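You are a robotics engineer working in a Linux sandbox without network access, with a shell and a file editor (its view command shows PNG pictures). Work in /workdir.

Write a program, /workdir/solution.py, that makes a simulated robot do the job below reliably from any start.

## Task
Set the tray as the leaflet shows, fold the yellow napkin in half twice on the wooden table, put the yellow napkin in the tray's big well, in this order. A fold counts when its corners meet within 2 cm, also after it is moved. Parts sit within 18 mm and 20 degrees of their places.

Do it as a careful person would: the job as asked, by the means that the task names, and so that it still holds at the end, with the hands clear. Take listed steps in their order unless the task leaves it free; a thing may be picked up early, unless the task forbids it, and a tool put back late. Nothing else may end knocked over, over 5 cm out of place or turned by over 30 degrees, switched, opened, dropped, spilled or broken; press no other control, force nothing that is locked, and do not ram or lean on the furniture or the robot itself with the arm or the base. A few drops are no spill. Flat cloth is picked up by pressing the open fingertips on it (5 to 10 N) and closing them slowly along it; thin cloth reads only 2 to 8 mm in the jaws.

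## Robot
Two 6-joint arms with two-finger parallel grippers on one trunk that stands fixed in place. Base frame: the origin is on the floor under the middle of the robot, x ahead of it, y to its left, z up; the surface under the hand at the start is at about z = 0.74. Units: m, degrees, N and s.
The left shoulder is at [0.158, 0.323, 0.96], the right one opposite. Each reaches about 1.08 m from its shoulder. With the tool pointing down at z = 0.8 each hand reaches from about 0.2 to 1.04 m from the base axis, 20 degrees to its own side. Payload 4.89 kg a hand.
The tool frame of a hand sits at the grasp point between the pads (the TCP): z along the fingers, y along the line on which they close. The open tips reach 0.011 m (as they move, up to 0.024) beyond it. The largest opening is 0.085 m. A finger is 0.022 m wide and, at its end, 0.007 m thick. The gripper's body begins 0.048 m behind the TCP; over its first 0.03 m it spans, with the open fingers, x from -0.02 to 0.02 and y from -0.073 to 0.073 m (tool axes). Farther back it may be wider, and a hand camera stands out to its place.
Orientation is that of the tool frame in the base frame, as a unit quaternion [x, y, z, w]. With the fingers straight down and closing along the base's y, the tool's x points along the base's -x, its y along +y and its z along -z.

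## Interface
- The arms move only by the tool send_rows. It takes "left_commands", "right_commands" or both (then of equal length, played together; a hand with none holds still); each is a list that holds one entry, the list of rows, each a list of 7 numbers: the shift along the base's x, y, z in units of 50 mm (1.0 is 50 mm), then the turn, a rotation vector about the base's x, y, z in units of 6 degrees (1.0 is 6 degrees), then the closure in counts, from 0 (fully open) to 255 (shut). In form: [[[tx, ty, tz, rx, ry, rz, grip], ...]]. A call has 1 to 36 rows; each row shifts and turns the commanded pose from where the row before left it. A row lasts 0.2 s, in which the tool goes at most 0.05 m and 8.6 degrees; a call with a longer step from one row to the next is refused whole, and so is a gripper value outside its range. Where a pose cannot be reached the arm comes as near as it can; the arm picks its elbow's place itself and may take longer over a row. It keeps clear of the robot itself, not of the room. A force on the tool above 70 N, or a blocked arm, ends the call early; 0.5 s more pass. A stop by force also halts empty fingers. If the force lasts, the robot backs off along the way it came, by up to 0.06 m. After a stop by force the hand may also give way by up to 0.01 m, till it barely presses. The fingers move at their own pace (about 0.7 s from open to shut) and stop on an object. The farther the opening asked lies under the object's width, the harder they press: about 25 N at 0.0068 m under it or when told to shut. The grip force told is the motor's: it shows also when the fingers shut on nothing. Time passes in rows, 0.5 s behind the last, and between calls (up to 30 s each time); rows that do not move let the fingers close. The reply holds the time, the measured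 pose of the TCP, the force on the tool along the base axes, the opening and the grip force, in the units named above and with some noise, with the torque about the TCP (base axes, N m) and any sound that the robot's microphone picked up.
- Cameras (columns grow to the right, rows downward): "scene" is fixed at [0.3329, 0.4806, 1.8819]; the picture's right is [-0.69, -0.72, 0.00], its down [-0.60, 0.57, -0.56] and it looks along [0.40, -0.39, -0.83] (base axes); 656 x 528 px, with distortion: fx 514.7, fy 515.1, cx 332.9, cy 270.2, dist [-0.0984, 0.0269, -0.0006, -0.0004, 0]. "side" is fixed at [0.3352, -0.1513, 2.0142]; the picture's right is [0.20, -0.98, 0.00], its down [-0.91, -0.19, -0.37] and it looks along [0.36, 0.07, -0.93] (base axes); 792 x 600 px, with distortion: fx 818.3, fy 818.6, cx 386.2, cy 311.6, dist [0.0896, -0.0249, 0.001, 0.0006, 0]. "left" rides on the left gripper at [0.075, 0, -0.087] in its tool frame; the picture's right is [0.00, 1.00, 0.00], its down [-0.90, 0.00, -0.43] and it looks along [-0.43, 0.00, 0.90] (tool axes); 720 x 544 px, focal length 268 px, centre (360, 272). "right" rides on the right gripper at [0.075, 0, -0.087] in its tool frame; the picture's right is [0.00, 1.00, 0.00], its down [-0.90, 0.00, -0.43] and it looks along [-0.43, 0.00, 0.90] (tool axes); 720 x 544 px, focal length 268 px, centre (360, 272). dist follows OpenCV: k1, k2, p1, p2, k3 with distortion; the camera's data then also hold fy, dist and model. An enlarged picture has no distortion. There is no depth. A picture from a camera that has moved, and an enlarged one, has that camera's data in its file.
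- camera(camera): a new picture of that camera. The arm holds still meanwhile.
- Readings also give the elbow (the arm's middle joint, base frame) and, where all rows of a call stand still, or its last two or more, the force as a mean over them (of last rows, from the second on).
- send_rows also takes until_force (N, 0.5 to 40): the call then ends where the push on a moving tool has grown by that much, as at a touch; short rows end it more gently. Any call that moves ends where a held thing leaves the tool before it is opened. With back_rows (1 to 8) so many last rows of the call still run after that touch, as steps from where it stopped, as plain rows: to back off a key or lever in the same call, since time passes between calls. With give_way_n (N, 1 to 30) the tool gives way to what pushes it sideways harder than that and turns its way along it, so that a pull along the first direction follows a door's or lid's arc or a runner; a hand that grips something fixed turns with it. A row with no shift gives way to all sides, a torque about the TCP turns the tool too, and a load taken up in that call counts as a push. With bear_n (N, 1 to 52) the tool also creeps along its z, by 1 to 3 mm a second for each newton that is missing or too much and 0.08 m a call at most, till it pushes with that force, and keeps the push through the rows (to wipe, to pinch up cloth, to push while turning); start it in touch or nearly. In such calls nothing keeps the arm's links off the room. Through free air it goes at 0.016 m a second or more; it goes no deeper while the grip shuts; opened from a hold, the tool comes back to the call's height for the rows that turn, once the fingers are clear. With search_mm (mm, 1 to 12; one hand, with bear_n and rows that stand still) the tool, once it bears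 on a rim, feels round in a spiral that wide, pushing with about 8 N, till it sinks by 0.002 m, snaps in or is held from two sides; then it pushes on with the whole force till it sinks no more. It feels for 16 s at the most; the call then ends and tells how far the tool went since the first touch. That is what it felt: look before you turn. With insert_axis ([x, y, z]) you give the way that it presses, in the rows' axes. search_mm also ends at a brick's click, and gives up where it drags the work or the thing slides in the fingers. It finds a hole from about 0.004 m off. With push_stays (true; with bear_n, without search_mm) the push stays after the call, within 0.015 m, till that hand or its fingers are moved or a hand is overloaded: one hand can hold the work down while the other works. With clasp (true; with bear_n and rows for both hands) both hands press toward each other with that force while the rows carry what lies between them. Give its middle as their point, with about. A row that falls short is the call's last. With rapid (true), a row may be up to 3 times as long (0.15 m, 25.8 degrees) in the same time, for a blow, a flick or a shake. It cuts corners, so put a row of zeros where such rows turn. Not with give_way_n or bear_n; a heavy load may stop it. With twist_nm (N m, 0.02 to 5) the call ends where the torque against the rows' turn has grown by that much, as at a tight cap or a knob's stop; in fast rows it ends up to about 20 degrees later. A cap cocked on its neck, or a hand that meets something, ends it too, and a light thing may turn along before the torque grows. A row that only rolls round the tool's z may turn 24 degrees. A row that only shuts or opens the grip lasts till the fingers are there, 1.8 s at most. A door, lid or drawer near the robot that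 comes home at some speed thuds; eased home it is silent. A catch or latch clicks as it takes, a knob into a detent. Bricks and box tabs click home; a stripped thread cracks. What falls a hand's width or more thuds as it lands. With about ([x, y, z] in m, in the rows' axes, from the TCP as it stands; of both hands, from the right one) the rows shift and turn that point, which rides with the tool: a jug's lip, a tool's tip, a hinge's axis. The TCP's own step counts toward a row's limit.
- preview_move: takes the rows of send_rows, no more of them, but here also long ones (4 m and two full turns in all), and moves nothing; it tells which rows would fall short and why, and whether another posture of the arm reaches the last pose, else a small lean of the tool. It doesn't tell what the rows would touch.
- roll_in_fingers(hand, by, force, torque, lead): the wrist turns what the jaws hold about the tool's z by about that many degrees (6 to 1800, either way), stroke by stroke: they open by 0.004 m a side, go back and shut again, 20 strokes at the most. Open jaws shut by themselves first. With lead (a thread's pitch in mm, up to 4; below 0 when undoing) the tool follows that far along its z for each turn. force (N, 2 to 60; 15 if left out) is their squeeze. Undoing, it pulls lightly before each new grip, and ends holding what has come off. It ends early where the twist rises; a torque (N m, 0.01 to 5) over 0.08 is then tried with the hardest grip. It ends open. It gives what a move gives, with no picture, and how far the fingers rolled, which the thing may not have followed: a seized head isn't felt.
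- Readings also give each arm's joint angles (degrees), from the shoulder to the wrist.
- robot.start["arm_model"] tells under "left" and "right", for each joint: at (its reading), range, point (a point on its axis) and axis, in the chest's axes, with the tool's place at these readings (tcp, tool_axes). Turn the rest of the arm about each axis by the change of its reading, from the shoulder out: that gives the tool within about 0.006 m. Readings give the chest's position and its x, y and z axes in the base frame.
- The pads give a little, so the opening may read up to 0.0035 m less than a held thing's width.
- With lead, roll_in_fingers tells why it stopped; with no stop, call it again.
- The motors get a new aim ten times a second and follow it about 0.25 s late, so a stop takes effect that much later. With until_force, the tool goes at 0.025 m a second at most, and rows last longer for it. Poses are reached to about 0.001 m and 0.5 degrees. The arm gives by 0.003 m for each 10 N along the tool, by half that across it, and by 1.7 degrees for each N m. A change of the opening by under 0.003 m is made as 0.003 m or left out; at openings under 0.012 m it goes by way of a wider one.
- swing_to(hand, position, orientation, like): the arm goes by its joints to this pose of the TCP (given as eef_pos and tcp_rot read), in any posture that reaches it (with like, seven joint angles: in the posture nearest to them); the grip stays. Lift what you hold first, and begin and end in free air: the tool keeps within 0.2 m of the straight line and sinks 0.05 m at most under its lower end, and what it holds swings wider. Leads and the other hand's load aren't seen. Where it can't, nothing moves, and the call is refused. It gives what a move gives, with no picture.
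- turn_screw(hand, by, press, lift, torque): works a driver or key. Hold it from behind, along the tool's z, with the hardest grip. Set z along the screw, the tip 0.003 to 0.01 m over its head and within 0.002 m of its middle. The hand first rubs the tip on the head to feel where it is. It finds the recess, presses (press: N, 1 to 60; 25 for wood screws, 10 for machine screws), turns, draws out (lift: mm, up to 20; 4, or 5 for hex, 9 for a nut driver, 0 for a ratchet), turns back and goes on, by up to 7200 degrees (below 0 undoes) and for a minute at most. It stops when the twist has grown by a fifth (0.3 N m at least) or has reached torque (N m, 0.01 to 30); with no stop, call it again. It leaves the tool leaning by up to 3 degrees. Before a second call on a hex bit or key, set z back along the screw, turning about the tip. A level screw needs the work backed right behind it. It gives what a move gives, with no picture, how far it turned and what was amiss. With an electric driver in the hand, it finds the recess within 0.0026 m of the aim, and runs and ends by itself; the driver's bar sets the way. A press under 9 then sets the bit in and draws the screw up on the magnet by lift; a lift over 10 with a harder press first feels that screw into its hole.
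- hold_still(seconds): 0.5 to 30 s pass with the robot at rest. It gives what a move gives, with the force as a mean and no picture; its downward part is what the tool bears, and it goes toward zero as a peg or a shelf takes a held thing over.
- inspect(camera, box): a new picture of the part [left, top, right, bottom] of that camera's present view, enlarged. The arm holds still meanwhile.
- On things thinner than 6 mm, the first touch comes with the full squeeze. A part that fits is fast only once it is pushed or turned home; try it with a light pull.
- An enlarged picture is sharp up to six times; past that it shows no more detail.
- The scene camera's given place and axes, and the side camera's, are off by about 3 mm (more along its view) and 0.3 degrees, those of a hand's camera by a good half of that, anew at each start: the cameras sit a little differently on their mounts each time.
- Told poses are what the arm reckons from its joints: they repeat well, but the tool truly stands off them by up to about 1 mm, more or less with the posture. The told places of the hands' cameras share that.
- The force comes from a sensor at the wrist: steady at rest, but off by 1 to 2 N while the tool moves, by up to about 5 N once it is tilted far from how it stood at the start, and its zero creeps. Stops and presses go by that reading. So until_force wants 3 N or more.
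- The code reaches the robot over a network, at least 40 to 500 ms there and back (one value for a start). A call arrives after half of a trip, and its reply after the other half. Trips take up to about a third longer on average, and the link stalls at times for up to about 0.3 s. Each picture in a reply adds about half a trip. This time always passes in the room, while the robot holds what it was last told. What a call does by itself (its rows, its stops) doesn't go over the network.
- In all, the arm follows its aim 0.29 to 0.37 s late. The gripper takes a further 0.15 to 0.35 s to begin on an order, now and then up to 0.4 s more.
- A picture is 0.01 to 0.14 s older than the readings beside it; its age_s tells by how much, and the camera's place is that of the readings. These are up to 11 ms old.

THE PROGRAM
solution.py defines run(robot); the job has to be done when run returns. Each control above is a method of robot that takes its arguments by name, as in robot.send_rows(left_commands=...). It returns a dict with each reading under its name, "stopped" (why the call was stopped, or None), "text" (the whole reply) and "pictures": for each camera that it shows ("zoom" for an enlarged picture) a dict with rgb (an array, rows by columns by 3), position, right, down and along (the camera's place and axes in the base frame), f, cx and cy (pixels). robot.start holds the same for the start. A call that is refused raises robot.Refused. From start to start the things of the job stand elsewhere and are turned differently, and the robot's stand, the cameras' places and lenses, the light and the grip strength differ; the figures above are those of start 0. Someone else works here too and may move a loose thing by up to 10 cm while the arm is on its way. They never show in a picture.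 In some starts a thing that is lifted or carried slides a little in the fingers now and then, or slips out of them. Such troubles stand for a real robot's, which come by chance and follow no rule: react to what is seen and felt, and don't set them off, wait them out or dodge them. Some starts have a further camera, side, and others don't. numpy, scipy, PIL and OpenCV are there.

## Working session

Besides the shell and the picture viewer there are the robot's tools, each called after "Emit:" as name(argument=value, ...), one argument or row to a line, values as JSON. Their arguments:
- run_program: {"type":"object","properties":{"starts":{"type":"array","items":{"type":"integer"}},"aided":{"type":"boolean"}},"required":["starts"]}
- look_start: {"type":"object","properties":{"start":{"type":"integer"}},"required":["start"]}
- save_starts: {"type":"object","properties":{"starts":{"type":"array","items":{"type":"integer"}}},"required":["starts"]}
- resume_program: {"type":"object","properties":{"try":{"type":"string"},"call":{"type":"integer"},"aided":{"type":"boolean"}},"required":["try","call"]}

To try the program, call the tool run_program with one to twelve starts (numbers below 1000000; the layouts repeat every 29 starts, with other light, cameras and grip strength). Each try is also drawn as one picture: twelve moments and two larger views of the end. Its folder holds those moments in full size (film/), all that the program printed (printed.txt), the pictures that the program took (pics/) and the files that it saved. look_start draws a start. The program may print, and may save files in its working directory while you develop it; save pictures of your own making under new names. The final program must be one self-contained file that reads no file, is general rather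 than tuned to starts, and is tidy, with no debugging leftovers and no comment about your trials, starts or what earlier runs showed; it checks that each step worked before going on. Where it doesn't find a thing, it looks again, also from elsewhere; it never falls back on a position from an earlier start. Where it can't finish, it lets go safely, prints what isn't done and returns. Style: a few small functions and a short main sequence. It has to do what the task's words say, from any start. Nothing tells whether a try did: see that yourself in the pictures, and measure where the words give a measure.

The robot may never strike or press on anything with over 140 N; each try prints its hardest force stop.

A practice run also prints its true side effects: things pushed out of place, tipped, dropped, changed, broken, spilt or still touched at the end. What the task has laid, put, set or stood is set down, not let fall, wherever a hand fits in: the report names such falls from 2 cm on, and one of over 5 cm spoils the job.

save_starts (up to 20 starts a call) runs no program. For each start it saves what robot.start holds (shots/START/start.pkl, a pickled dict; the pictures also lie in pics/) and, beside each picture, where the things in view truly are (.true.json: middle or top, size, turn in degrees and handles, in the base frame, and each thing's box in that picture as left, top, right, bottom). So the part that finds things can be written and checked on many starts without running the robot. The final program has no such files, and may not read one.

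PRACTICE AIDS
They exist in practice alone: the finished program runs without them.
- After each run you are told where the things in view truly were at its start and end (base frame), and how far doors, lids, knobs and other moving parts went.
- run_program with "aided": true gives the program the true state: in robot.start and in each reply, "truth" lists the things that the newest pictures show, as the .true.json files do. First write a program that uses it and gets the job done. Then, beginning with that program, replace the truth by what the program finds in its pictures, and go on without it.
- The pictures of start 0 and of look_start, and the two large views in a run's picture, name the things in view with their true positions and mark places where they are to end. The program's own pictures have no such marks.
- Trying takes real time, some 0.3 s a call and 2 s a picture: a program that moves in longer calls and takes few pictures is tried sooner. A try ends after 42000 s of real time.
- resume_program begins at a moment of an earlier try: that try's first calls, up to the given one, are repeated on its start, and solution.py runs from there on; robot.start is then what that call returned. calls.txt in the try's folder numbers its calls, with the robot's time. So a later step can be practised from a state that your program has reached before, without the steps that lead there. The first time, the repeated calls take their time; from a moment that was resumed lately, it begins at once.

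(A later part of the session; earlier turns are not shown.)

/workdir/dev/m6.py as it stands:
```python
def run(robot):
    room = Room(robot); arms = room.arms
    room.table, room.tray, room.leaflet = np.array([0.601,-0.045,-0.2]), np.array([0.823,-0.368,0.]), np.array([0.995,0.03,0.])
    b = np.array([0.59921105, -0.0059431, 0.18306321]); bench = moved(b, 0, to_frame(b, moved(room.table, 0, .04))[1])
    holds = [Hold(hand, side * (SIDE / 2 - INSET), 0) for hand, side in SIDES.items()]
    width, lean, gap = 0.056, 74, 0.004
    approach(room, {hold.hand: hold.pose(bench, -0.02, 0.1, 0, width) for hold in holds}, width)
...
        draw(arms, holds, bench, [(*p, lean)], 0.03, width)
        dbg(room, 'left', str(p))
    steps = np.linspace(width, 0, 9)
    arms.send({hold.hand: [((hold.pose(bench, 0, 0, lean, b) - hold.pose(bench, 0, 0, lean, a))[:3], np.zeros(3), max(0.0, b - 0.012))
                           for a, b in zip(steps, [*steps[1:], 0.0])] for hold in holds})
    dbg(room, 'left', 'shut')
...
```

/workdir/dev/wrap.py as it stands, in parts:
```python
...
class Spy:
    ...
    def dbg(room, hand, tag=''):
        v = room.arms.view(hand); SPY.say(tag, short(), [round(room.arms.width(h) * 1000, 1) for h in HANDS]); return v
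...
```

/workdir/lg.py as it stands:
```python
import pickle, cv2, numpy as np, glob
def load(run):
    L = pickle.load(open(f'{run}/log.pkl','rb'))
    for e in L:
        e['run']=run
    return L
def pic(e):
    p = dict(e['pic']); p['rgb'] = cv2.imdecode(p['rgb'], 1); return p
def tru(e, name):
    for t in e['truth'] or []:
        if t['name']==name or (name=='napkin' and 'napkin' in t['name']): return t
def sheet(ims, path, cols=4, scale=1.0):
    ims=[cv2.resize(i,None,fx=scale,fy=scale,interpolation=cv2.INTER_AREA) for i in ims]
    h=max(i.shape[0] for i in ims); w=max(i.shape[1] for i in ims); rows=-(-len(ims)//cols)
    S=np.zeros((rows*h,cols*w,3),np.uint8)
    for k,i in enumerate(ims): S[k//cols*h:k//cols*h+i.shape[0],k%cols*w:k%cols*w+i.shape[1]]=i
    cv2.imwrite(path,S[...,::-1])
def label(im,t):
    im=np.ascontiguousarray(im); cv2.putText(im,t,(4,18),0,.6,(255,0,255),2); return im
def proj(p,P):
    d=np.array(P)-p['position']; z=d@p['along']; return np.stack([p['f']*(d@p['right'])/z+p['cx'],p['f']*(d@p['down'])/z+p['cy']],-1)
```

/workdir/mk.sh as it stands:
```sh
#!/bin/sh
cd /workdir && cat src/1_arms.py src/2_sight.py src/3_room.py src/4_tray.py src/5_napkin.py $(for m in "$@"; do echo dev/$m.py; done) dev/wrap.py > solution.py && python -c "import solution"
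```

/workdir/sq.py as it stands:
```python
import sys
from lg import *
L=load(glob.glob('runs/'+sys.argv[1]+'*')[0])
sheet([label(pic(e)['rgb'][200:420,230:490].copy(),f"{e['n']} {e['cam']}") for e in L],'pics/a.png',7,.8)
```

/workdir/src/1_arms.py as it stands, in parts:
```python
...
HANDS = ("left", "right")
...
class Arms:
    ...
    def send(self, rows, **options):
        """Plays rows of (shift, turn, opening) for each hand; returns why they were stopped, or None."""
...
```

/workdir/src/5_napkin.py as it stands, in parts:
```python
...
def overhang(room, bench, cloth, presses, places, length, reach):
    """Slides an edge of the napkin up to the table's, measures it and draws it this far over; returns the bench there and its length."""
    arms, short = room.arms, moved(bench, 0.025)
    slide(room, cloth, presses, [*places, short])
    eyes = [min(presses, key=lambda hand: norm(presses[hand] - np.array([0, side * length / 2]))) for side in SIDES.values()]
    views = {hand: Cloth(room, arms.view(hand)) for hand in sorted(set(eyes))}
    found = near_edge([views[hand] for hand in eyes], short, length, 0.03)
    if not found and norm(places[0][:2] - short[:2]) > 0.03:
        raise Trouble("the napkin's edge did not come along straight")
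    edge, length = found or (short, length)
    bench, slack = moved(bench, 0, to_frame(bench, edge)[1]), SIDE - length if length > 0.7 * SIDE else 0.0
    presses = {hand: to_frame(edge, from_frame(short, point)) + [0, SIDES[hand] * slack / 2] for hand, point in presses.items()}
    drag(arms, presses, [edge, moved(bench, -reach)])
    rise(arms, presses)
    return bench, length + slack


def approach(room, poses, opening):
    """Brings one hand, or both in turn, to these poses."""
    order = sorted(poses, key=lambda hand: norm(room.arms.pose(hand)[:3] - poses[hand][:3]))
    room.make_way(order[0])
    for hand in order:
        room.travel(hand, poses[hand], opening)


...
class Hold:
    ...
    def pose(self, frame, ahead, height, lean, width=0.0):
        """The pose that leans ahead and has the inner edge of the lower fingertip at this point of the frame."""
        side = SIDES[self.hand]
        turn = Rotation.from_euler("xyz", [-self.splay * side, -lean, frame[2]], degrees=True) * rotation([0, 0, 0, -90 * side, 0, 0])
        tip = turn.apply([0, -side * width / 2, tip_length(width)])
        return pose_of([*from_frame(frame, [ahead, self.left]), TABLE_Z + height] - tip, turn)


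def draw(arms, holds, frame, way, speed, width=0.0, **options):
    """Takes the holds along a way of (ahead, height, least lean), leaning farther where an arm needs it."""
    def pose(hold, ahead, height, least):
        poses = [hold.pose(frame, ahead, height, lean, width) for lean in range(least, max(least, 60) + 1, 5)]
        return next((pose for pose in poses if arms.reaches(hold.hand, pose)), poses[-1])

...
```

```bash
cd /workdir && cut -c1-190 runs/030_start9/trace.txt | sed 's/\[\[.*\], \(\[[-0-9, ]*\], \[[-0-9, ]*\]\)\]/\1/'
```

```text
[5 434.5] 0.02 [17, -116, 1], [10, 196, 1] [0.0, 0.0]
[7 436.6] -0.012 [-13, -114, -4], [-17, 197, -3] [0.0, 0.0]
[9 438.7] -0.015 [-17, -115, -6], [-21, 196, -8] [0.0, 0.0]
[11 440.8] -0.018 [-19, -114, -5], [-20, 196, -14] [0.0, 0.0]
[13 442.9] -0.021 [-23, -114, -6], [-15, 196, -23] [0.0, 0.0]
[15 445.0] -0.024 [-12, -114, -23], [-15, 196, -23] [0.0, 0.0]
[17 447.1] 0.03 [26, -115, 1], [19, 196, 1] [0.0, 0.0]
[23 464.8] left touch [0.0020137  0.00013705] [0.3, -2.3, -0.7] stopped in row 7 (left hand): the force on the tool changed by as much as was asked; the commanded pose now lies on the row's 
[25 467.9] right touch [ 0.00133698 -0.00026219] [-1.6, -0.7, -0.7] stopped in row 7 (right hand): the force on the tool changed by as much as was asked; the commanded pose now lies on the r
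[26 469.0] real 169
```

```bash
cd /workdir && python - <<'EOF'
s=open('dev/m6.py').read()
i=s.index("    presses = {h")
s=s[:i]+'''    approach(room, {hold.hand: hold.pose(bench, -0.02, 0.1, 0, width) for hold in holds}, width)
    draw(arms, holds, bench, [(-0.06, 0.04, lean), (-0.045, -0.032, lean), (-0.012, -0.032, lean)], 0.12, width)
    draw(arms, holds, bench, [(-.002, -0.032, lean)], 0.02, width, until_force=5)
    for p in [(-.002, -0.022), (-.004, -0.012), (-.004, 0.001)]:
        draw(arms, holds, bench, [(*p, lean)], 0.03, width)
        dbg(room, 'left', str(p))
    steps = np.linspace(width, 0, 9)
    arms.send({hold.hand: [((hold.pose(bench, 0, 0, lean, b) - hold.pose(bench, 0, 0, lean, a))[:3], np.zeros(3), max(0.0, b - 0.012))
                           for a, b in zip(steps, [*steps[1:], 0.0])] for hold in holds})
    dbg(room, 'left', 'shut')
    draw(arms, holds, bench, [(0.01, 0.04, 70), (0.04, 0.1, 50)], 0.15)
    for h in HANDS: dbg(room, h, 'up')
'''
open('dev/m6.py','w').write(s)
EOF
./mk.sh m6
```

```text
(no output)
```

Emit:
resume_program(
  try="runs/027_start9",
  call=281,
  aided=true,
)

```text
start 9: the program ran to its end; ended at 451 s after 16 calls; force stops 0; side effects: napkin is still touched; picture: runs/031_start9/film.png
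truly, at the start (base frame, m): small saucer middle [0.923, 0.101, 0.745], turned 91.0 degrees; small pudding glass middle [0.66, 0.156, 0.774], turned -62.0 degrees; crumb pot middle [0.764, 0.287, 0.757], turned -110.0 degrees; spoon rest middle [0.815, 0.181, 0.746], turned -115.0 degrees; crumb pot lid middle [0.913, 0.234, 0.753], turned -170.0 degrees; red sundae spoon middle [1.028, 0.399, 0.746], turned 73.0 degrees; yellow napkin middle [0.777, -0.093, 0.756], its own corners [[0.81, -0.051, 0.741], [0.849, -0.118, 0.751], [0.801, -0.212, 0.741], [0.685, -0.005, 0.741]], 33% lying open; wooden table top [0.897, -0.045, 0.74], turned -90.0 degrees; tray's big well top [0.753, -0.37, 0.745], turned -90.0 degrees; serving tray middle [0.825, -0.37, 0.749], turned -90.0 degrees
truly, at the end (base frame, m): small saucer middle [0.953, -0.318, 0.749], turned 60.0 degrees; small pudding glass middle [0.952, -0.317, 0.783], turned -107.0 degrees; crumb pot middle [0.954, -0.417, 0.762], turned -141.0 degrees; spoon rest middle [0.891, -0.369, 0.751], turned -90.0 degrees; crumb pot lid middle [0.955, -0.416, 0.787], turned 146.0 degrees; red sundae spoon middle [0.89, -0.388, 0.76], turned -90.0 degrees; yellow napkin middle [0.734, -0.002, 0.766], its own corners [[0.837, 0.031, 0.741], [0.873, -0.143, 0.742], [0.624, -0.157, 0.853], [0.627, 0.144, 0.844]], 73% lying open; wooden table top [0.897, -0.045, 0.74], turned -90.0 degrees; tray's big well top [0.753, -0.37, 0.745], turned -90.0 degrees; serving tray middle [0.825, -0.37, 0.749], turned -90.0 degrees
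```

```bash
cd /workdir && cut -c1-190 runs/031_start9/trace.txt | sed 's/\[\[.*\], \(\[[-0-9, ]*\], \[[-0-9, ]*\]\)\]/\1/'; python sq.py 031
```

```text
[7 443.6] (-0.002, -0.022) [-18, -115, -15], [-14, 195, -18] [56.0, 56.3]
[9 444.9] (-0.004, -0.012) [-22, -114, -3], [-16, 194, -8] [56.0, 56.3]
[11 446.4] (-0.004, 0.001) [-23, -114, 7], [-18, 194, 6] [56.0, 56.3]
[13 449.1] shut [-26, -112, 7], [-21, 189, 0] [9.5, 2.0]
[15 451.1] up [23, -112, 113], [25, 189, 104] [9.5, 2.0]
[16 451.1] up [23, -112, 113], [25, 189, 104] [9.5, 2.0]
[16 451.1] real 65
```

View /workdir/pics/a.png

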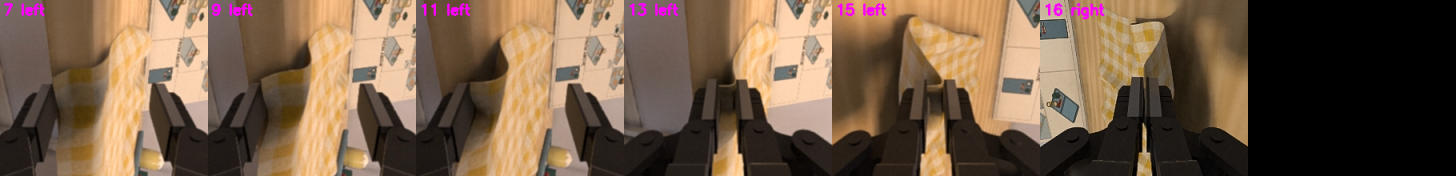

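```bash
cd /workdir; ls; wc -l src/* dev/*; cat mk.sh; cat src/1_arms.py src/2_sight.py
```

```text
cm.py
data.py
dev
ev.py
ev2.py
ev3.py
geo.py
ik.py
ik2.py
last.py
lay.py
lg.py
mk.sh
mont.py
nt.sh
oa.py
oc.py
ol.py
pics
runs
sh.py
shots
so.py
so2.py
solution.py
sq.py
src
start0
tr.py
tv.py
   208 src/1_arms.py
   161 src/2_sight.py
   153 src/3_room.py
   247 src/4_tray.py
   387 src/5_napkin.py
    49 dev/cl.py
   138 dev/core.py
    20 dev/e1.py
   134 dev/e10.py
   106 dev/e11.py
   120 dev/e2.py
     6 dev/e3.py
    11 dev/e4.py
    27 dev/e5.py
    32 dev/e6.py
    34 dev/e7.py
    11 dev/e8.py
    55 dev/e9.py
    52 dev/lib0.py
    49 dev/lib4.py
     3 dev/lib5.py
    12 dev/m1.py
    16 dev/m2.py
    26 dev/m3.py
    73 dev/m4.py
    17 dev/m5.py
    19 dev/m6.py
   316 dev/napkin_026.py
   251 dev/napkin_sweep.py
   138 dev/vis.py
    76 dev/wrap.py
  2947 total
#!/bin/sh
cd /workdir && cat src/1_arms.py src/2_sight.py src/3_room.py src/4_tray.py src/5_napkin.py $(for m in "$@"; do echo dev/$m.py; done) dev/wrap.py > solution.py && python -c "import solution"
"""Sets the dessert tray as its leaflet shows, folds the napkin twice and lays it in the big well."""
from dataclasses import dataclass
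from itertools import product

import cv2
import numpy as np
from scipy.ndimage import map_coordinates
from scipy.spatial.transform import Rotation

HANDS = ("left", "right")
TABLE_Z = 0.74
FLOOR_Z = 0.745
OPEN = 0.085


class Trouble(Exception):
    """A step that cannot be finished."""


# ---------------------------------------------------------------- geometry
# A place is [x, y, yaw]. A hand's pose is [x, y, z, yaw, lean x, lean y]: it looks toward yaw,
# closes across it, and its fingers point away from straight down by the lean vector (degrees).

def unit(angle):
    return np.stack([np.cos(np.radians(angle)), np.sin(np.radians(angle))], -1)


def bearing(vector):
    return float(np.degrees(np.arctan2(vector[1], vector[0])))


def wrap(angle, period=360.0):
    return (angle + period / 2) % period - period / 2


def norm(vector):
    return np.linalg.norm(vector, axis=-1)


def ramp(value, low, high):
    return np.clip((value - low) / (high - low), 0.0, 1.0)


def lifted(xy, z):
    return np.concatenate([xy, np.broadcast_to(z, np.shape(xy)[:-1])[..., None]], -1)


def grid(middle, half, step):
    steps = np.arange(-round(half / step), round(half / step) + 1) * step
    return np.stack(np.meshgrid(steps, steps), -1).reshape(-1, 2) + middle[:2]


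def from_frame(place, points):
    """Points given as (ahead, left) of a place, in the base frame."""
    return place[:2] + np.asarray(points) @ unit(place[2] + np.array([0, 90]))


def moved(place, ahead=0.0, left=0.0, turn=0.0):
    return np.array([*from_frame(place, [ahead, left]), place[2] + turn])


def to_frame(place, points):
    return (np.asarray(points)[..., :2] - place[:2]) @ unit(place[2] + np.array([0, 90])).T


def rotation(pose):
    lean = Rotation.from_rotvec([pose[5], -pose[4], 0.0], degrees=True)
    return lean * Rotation.from_euler("z", pose[3], degrees=True) * Rotation.from_quat([0, 1, 0, 0])


def pose_of(place, turn):
    along = turn.apply([0, 0, 1])
    lean = along[:2] / max(norm(along[:2]), 1e-9) * np.degrees(np.arccos(np.clip(-along[2], -1, 1)))
    spin = Rotation.from_rotvec([-lean[1], lean[0], 0.0], degrees=True) * turn
    return np.array([*place, bearing(spin.apply([-1, 0, 0])), *lean])


def shifted(pose, dz=0.0, dxy=(0.0, 0.0)):
    return pose + np.array([*dxy, dz, 0.0, 0.0, 0.0])


def tip_length(width):
    """How far the fingertips reach beyond the TCP at this opening."""
    return np.sqrt(0.057 ** 2 - (width / 2 - 0.0055) ** 2) - 0.0325


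def tip_pose(xy, z, yaw, lean, width):
    """The pose that has the fingertips round xy with their lowest corner at height z."""
    pose = np.array([*xy, z, yaw, *lean], float)
    x, y, along = rotation(pose).as_matrix().T
    pose[:2] -= (tip_length(width) - 0.005) * along[:2]
    pose[2] += -tip_length(width) * along[2] + 0.011 * abs(x[2]) + (width / 2 + 0.007) * abs(y[2])
    return pose


def hand_balls(pose, width):
    """Balls (centres, radii) that cover the fingers, the gripper, its camera and the wrist."""
    tip = tip_length(width)
    balls = [(0, 0, -0.085, 0.04), (0, 0, -0.13, 0.045), (0, 0, -0.18, 0.05), (0, 0, -0.24, 0.06), (0.08, 0, -0.095, 0.03)]
    for side in (1, -1):
        balls += [(0, side * (width / 2 + 0.002), tip - 0.008, 0.011), (0, side * (width / 2 + 0.008), tip - 0.035, 0.015),
                  (0, side * (width / 4 + 0.032), -0.04, 0.018), (0, side * 0.053, -0.065, 0.02)]
    balls = np.array(balls)
    return pose[:3] + rotation(pose).apply(balls[:, :3]), balls[:, 3]


# ---------------------------------------------------------------- arms

class Arms:
    """Moves the two arms and keeps their newest readings."""

    def __init__(self, robot):
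        self.robot, self.reply = robot, robot.start
        chest = np.array(robot.start["chest position"])
        self.base = {"left": chest + [0.06, 0.42, 0], "right": chest + [0.06, -0.42, 0]}
        self.opening = {hand: self.width(hand) for hand in HANDS}

    def width(self, hand):
        return self.reply[hand + "_gripper_width"]

    def outward(self, hand, xy):
        return bearing(xy[:2] - self.base[hand][:2])

    def pose(self, hand):
        return pose_of(self.reply[hand + "_eef_pos"], Rotation.from_quat(self.reply[hand + "_tcp_rot"]))

    def _posture(self, hand, pose):
        """The arm's bearing, and its stretch from the shoulder to the first wrist joint."""
        along = rotation(pose).apply([0, 0, 1])
        wrist = pose[:3] - 0.242 * along - self.base[hand]
        aside = np.degrees(np.arcsin(min(1.0, 0.134 / norm(wrist[:2]))))
        pan = bearing(wrist) + (aside if hand == "left" else -aside)
        link = np.array([-along[2], along[:2] @ unit(pan)])
        return pan, norm([wrist[:2] @ unit(pan), wrist[2]] - 0.1 * link / norm(link))

    def reaches(self, hand, pose):
        pan, stretch = self._posture(hand, pose)
        return 0.25 < stretch < 0.806 and abs(wrap(pose[3] - pan)) < 160

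    def within_reach(self, hand, pose):
        """The pose, drawn toward the shoulder as far as the arm needs it."""
        for _ in range(4):
            excess = self._posture(hand, pose)[1] - 0.809
            if excess <= 0:
                break
            pose = shifted(pose, 0, -excess * unit(self.outward(hand, pose)))
        return pose

    def _unwound(self, hand, pose):
        pan = self._posture(hand, pose)[0]
        return np.array([*pose[:3], pan + wrap(pose[3] - pan), *pose[4:]])

    def send(self, rows, **options):
        """Plays rows of (shift, turn, opening) for each hand; returns why they were stopped, or None."""
        for first in range(0, len(next(iter(rows.values()))), 36):
            commands = {hand + "_commands": [[[*map(float, shift / 0.05), *map(float, turn / 6),
                                               float(np.clip(255 * (1 - width / OPEN), 0, 255))]
                                              for shift, turn, width in steps[first:first + 36]]] for hand, steps in rows.items()}
            self.reply = self.robot.send_rows(**commands, **options)
            if self.reply["stopped"]:
                break
        return self.reply["stopped"]

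    def move(self, ways, speed=0.2, opening=None, **options):
        """Takes each hand through its list of poses, the hands in step; returns why it was stopped, or None."""
        if opening is not None:
            self.opening.update({hand: opening for hand in ways})
        ways = {hand: np.array([self._unwound(hand, pose) for pose in [self.pose(hand), *(self.within_reach(hand, p) for p in way)]])
                for hand, way in ways.items()}
        legs = np.abs([np.diff(way, axis=0) for way in ways.values()])
        need = np.maximum(norm(legs[..., :3]) / (0.2 * speed), (legs[..., 3] + norm(legs[..., 4:])) / 8).max(0)
        marks = np.concatenate([[0], np.cumsum(np.maximum(np.ceil(need), 1))])
        rows = {}
        for hand, way in ways.items():
            poses = np.array([np.interp(np.arange(marks[-1] + 1), marks, column) for column in way.T]).T
            poses = [poses[0], *(self.within_reach(hand, pose) for pose in poses[1:])]
            rows[hand] = [(b[:3] - a[:3], (rotation(b) * rotation(a).inv()).as_rotvec(degrees=True), self.opening[hand])
                          for a, b in zip(poses, poses[1:])]
        stopped = self.send(rows, **options)
        if not stopped and any(norm(self.pose(hand)[:3] - way[-1, :3]) > 0.012 for hand, way in ways.items()):
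            return "the arm fell short"
        return stopped

    def go(self, ways, speed=0.2, opening=None):
        """A move through free air, which has to arrive."""
        stopped = self.move(ways, speed, opening)
        if stopped:
            raise Trouble(stopped)

    def jaws(self, hands, width, shift=(0.0, 0.0), steps=1, **options):
        """Brings the fingers to this opening while the hands shift by so much."""
        self.opening.update({hand: width for hand in hands})
        return self.send({hand: [(np.array([*shift, 0.0]) / steps, np.zeros(3), w)
                                 for w in np.linspace(self.width(hand), width, steps + 1)[1:]] for hand in hands}, **options)

    def view(self, camera):
        return View(self.robot.camera(camera=camera)["pictures"][camera])

    def view_pose(self, hand, xy, height, yaw=None):
        """A pose whose camera, this high over the table, has xy in the clear part of its picture."""
        yaw = self.outward(hand, xy) if yaw is None else yaw
        for pitch in range(0, 35, 5):
            pose = np.array([0, 0, 0, yaw, *(pitch * unit(yaw))], float)
            camera = [*(xy - height * np.tan(np.radians(pitch + 5)) * unit(yaw)), TABLE_Z + height]
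            pose[:3] = camera - rotation(pose).apply([0.075, 0, -0.087])
            if self.reaches(hand, pose):
                break
        return pose


# ---------------------------------------------------------------- sight

class View:
    """A hand camera's picture as maps of colours, which are judged against the table's wood."""

    def __init__(self, picture):
        self.place = np.array(picture["position"])
        self.axes = np.array([picture["right"], picture["down"], picture["along"]])
        self.focal, self.centre = picture["f"], np.array([picture["cx"], picture["cy"]])
        log = np.log(cv2.GaussianBlur(picture["rgb"].astype(np.float32), (0, 0), 0.7) + 4)
        red, yellow, light = log[..., 0] - log[..., 1], log[..., 1] - log[..., 2], log[..., 1]
        wood = np.array([0.23, 0.36, 5.0])
        for spread in (0.12, 0.08, 0.06, 0.05, 0.05):
            like = (np.hypot(1.5 * (red - wood[0]), yellow - wood[1]) < spread) & (light > 4.2)
            if like.sum() > 500:
                wood = np.median([red[like], yellow[like], light[like]], axis=1)
        red, yellow, light = red - wood[0], yellow - wood[1], light - wood[2]
        fingers = (light < -0.75) & (np.hypot(red + 0.15, yellow + 0.27) < 0.2)
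        fingers[:295] = False
        cloth = ramp(yellow - 2.5 * red, 0.02, 0.11) * ramp(red, -0.25, -0.2) * ramp(yellow, -0.33, -0.27)
        cloth = np.where(log[..., 0] > np.log(254), ramp(abs(yellow), 0.1, 0.18), cloth)
        self.maps = maps = {
            "seen": 1.0 - cv2.dilate(fingers.astype(np.uint8), np.ones((7, 7))),
            "wood": ramp(np.hypot(1.5 * red, yellow), 0.16, 0.1),
            "white": ramp(yellow, -0.08, -0.18) * ramp(red, -0.3, -0.22) * ramp(red, 0.03, -0.04),
            "yellow": ramp(yellow - 2 * red, 0.06, 0.16) * ramp(red, -0.22, -0.15) * ramp(yellow, -0.1, 0.0),
            "green": ramp(red, -0.15, -0.28) * ramp(yellow - red, 0.0, 0.1),
            "orange": ramp(red, 0.08, 0.16) * ramp(yellow, 0.03, 0.13),
            "red": ramp(red - yellow, 0.25, 0.5),
            "blue": ramp(red, -0.16, -0.26) * ramp(yellow, -0.22, -0.34),
            "cloth": ramp(cv2.GaussianBlur(cloth, (0, 0), 1.2), 0.25, 0.6),
            "checks": ramp(yellow, 0.3, 0.45) * ramp(red, 0.2, 0.15)}
        maps["plain"] = 1 - maps["yellow"]
        maps["crumbs"] = np.maximum(maps["green"], maps["orange"])

    def at(self, colour, points):
        """The colour's share (0 to 1) where these points of the room show; 0 outside the picture."""
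        rays = (points - self.place) @ self.axes.T
        pixels = rays[..., :2] / np.maximum(rays[..., 2:], 1e-3) * self.focal + self.centre
        return map_coordinates(self.maps[colour], [pixels[..., 1], pixels[..., 0]], order=1)

    def cast(self, xy, height, foot=TABLE_Z):
        """Where a point this high over the level foot seems to lie on that level."""
        return self.place[:2] + (xy - self.place[:2]) * (self.place[2] - foot) / (self.place[2] - foot - height)


def circle(radius, z, middle=(0.0, 0.0)):
    """An outline: rows of x, y, z and the outward normal."""
    normals = unit(np.arange(28) * 360 / 28)
    return np.c_[lifted(radius * normals + middle, z), normals]


def oblong(length, width, z, middle=(0.0, 0.0), slope=0.0):
    rows = []
    for side, (out, span) in enumerate([(length, width), (width, length)] * 2):
        for along in np.linspace(-0.42, 0.42, max(4, round(20 * span / (length + width)))):
            x, y = unit(90 * side) * out / 2 + unit(90 * side + 90) * span * along
            rows.append([x + middle[0], y + middle[1], z + slope * (x + length / 2), *unit(90 * side)])
    return np.array(rows)


@dataclass
class Shape:
    """How a thing looks: outlines at some heights, their colour, and spots with the least share of a colour."""
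    outlines: list
    colour: str
    marks: list
    good: float
    period: int = 0
    blur: float = 0.005

    def _score(self, view, places, foot, margin):
        """How well the thing would match the view at each place, from 0 to 1."""
        turn = np.exp(1j * np.radians(places[:, 2:]))

        def turned(xy):
            points = (xy[:, 0] + 1j * xy[:, 1]) * turn
            return np.stack([points.real, points.imag], -1)

        normals = turned(self.outlines[0][:, 3:])
        casts = np.array([view.cast(turned(o) + places[:, None, :2], o[:, 2:3], foot) for o in self.outlines])
        edge = np.take_along_axis(casts, (casts * normals).sum(-1).argmax(0)[None, ..., None], 0)[0]
        inner, outer = lifted(edge - margin * normals, foot), lifted(edge + margin * normals, foot)
        seen = view.at("seen", inner) * view.at("seen", outer)
        contrast = (view.at(self.colour, inner) - view.at(self.colour, outer)) * seen
        score = contrast.sum(1) / np.maximum(seen.sum(1), 0.5 * seen.shape[1])
        for spots, colour, share in self.marks:
            spots = lifted(turned(spots) + places[:, None, :2], foot + spots[:, 2])
            seen = view.at("seen", spots)
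            found = ((view.at(colour, spots) * seen).sum(1) + 0.5 * share) / (seen.sum(1) + 0.5)
            score *= 0.2 + 0.8 * ramp(found, max(0.0, share - 0.3), share)
        return score

    def score(self, views, places, foot, margin):
        chunks = np.array_split(places, 1 + len(places) // 3000)
        return np.concatenate([np.mean([self._score(view, chunk, foot, margin) for view in views], 0) for chunk in chunks])

    def refine(self, views, place, foot=TABLE_Z):
        """The best match near this place, and its score."""
        pixel = norm(views[0].place - [*place[:2], foot]) / views[0].focal
        swing = np.degrees(1 / norm(self.outlines[0][:, :2]).max()) * (np.arange(-2, 3) if self.period else np.zeros(1))
        for step in self.blur * np.array([0.6, 0.3, 0.15]):
            places = np.concatenate([lifted(grid(place, 3 * step, step), place[2] + step * turn) for turn in swing])
            scores = self.score(views, places, foot, max(step, 0.3 * self.blur, 1.5 * pixel))
            place = places[scores > scores.max() - 0.004].mean(0)
        return place, scores.max()

    def find(self, views, points, foot=TABLE_Z, yaws=None):
        """The best match among these points, and its score."""
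        spots, colour, _ = self.marks[0]
        points = points[np.max([view.at(colour, lifted(points, foot + spots[0, 2])) for view in views], 0) > 0.5]
        if not len(points):
            return None, 0.0
        yaws = np.arange(0.0, max(self.period, 1), 10) if yaws is None else yaws
        places = np.concatenate([lifted(points, yaw) for yaw in yaws])
        order = np.argsort(-self.score(views, places, foot, self.blur))
        return max((self.refine(views, places[k], foot) for k in order[:3]), key=lambda match: match[1])


@dataclass
class Part:
    """A part of the set: its look, its size, and how the fingers take it."""
    shape: Shape
    radius: float
    height: float
    width: float
    opening: float
    tips: float
    turns: tuple = tuple(range(0, 360, 15))
    ahead: float = 0.0


TRAY = Shape([oblong(0.36, 0.22, 0.012)], "blue", [(circle(0.03, 0), "blue", 0.3)], 0.5, 180, 0.012)
MATS = Shape([np.r_[oblong(0.043, 0.063, 0, (0.067, 0)), circle(0.032, 0, (0.13, 0.05)), circle(0.032, 0, (0.13, -0.05))]],
             "orange", [], 0.2, 360)
TABLE = Shape([oblong(0.575, 1.17, 0, (0.2875, 0))], "wood", [(circle(0.005, 0, (0.02, 0)), "seen", 0.01)], 0.3, 360, 0.015)
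EDGE = Shape([np.array([[0, left, 0, -1, 0] for left in np.linspace(-0.25, 0.25, 51)])], "wood", [], 0.4, 360, 0.006)
LEAFLET = Shape([oblong(0.11, 0.42, 0, (0.055, 0), 1.37)], "white", [(circle(0.005, 0.02), "white", 0.01)], 0.25, 360, 0.012)
CORNER = Shape([np.array([row for step in np.linspace(0.004, 0.05, 10) for row in ([step, 0, 0.001, 0, -1], [0, step, 0.001, -1, 0])])],
               "cloth", [(circle(0.006, 0.001, (0.014, 0.014)), "cloth", 0.7)], 0.6, 360, 0.008)
PARTS = {
    "glass": Part(Shape([circle(0.021, 0.058)], "white",
                        [(circle(0.012, 0.058), "white", 0.8), (circle(0.025, 0.04), "yellow", 0.2)], 0.5, 0, 0.008),
                  0.028, 0.068, 0.056, 0.08, 0.016),
    "saucer": Part(Shape([circle(0.03, 0.008), circle(0.028, 0.002)], "white",
                         [(circle(0.015, 0.005), "white", 0.8), (circle(0.033, 0.005), "plain", 0.9)], 0.65),
                   0.03, 0.009, 0.06, 0.08, 0.0015),
    "pot": Part(Shape([circle(0.027, 0.035), circle(0.025, 0.002)], "crumbs",
                      [(circle(0.008, 0.032), "orange", 0.6), (circle(0.025, 0.035), "green", 0.4)], 0.33),
                0.027, 0.035, 0.054, 0.078, 0.008),
    "rest": Part(Shape([oblong(0.056, 0.036, 0.012), oblong(0.056, 0.036, 0.002)], "white",
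                       [(circle(0.01, 0.007), "white", 0.8), (oblong(0.064, 0.044, 0.007), "plain", 0.9)], 0.65, 180),
                 0.032, 0.013, 0.056, 0.076, 0.003, (90, -90)),
    "lid": Part(Shape([circle(0.027, 0.004)], "green", [(circle(0.012, 0.005), "green", 0.8)], 0.55),
                0.027, 0.026, 0.015, 0.04, 0.014),
    "spoon": Part(Shape([oblong(0.085, 0.013, 0.011), oblong(0.085, 0.013, 0.002)], "red",
                        [(oblong(0.05, 0.002, 0.008), "red", 0.8), (oblong(0.024, 0.008, 0.005, (0.08, 0)), "white", 0.5)], 0.55, 360),
                  0.012, 0.012, 0.014, 0.034, 0.005, (0, 180), 0.016),
}
```

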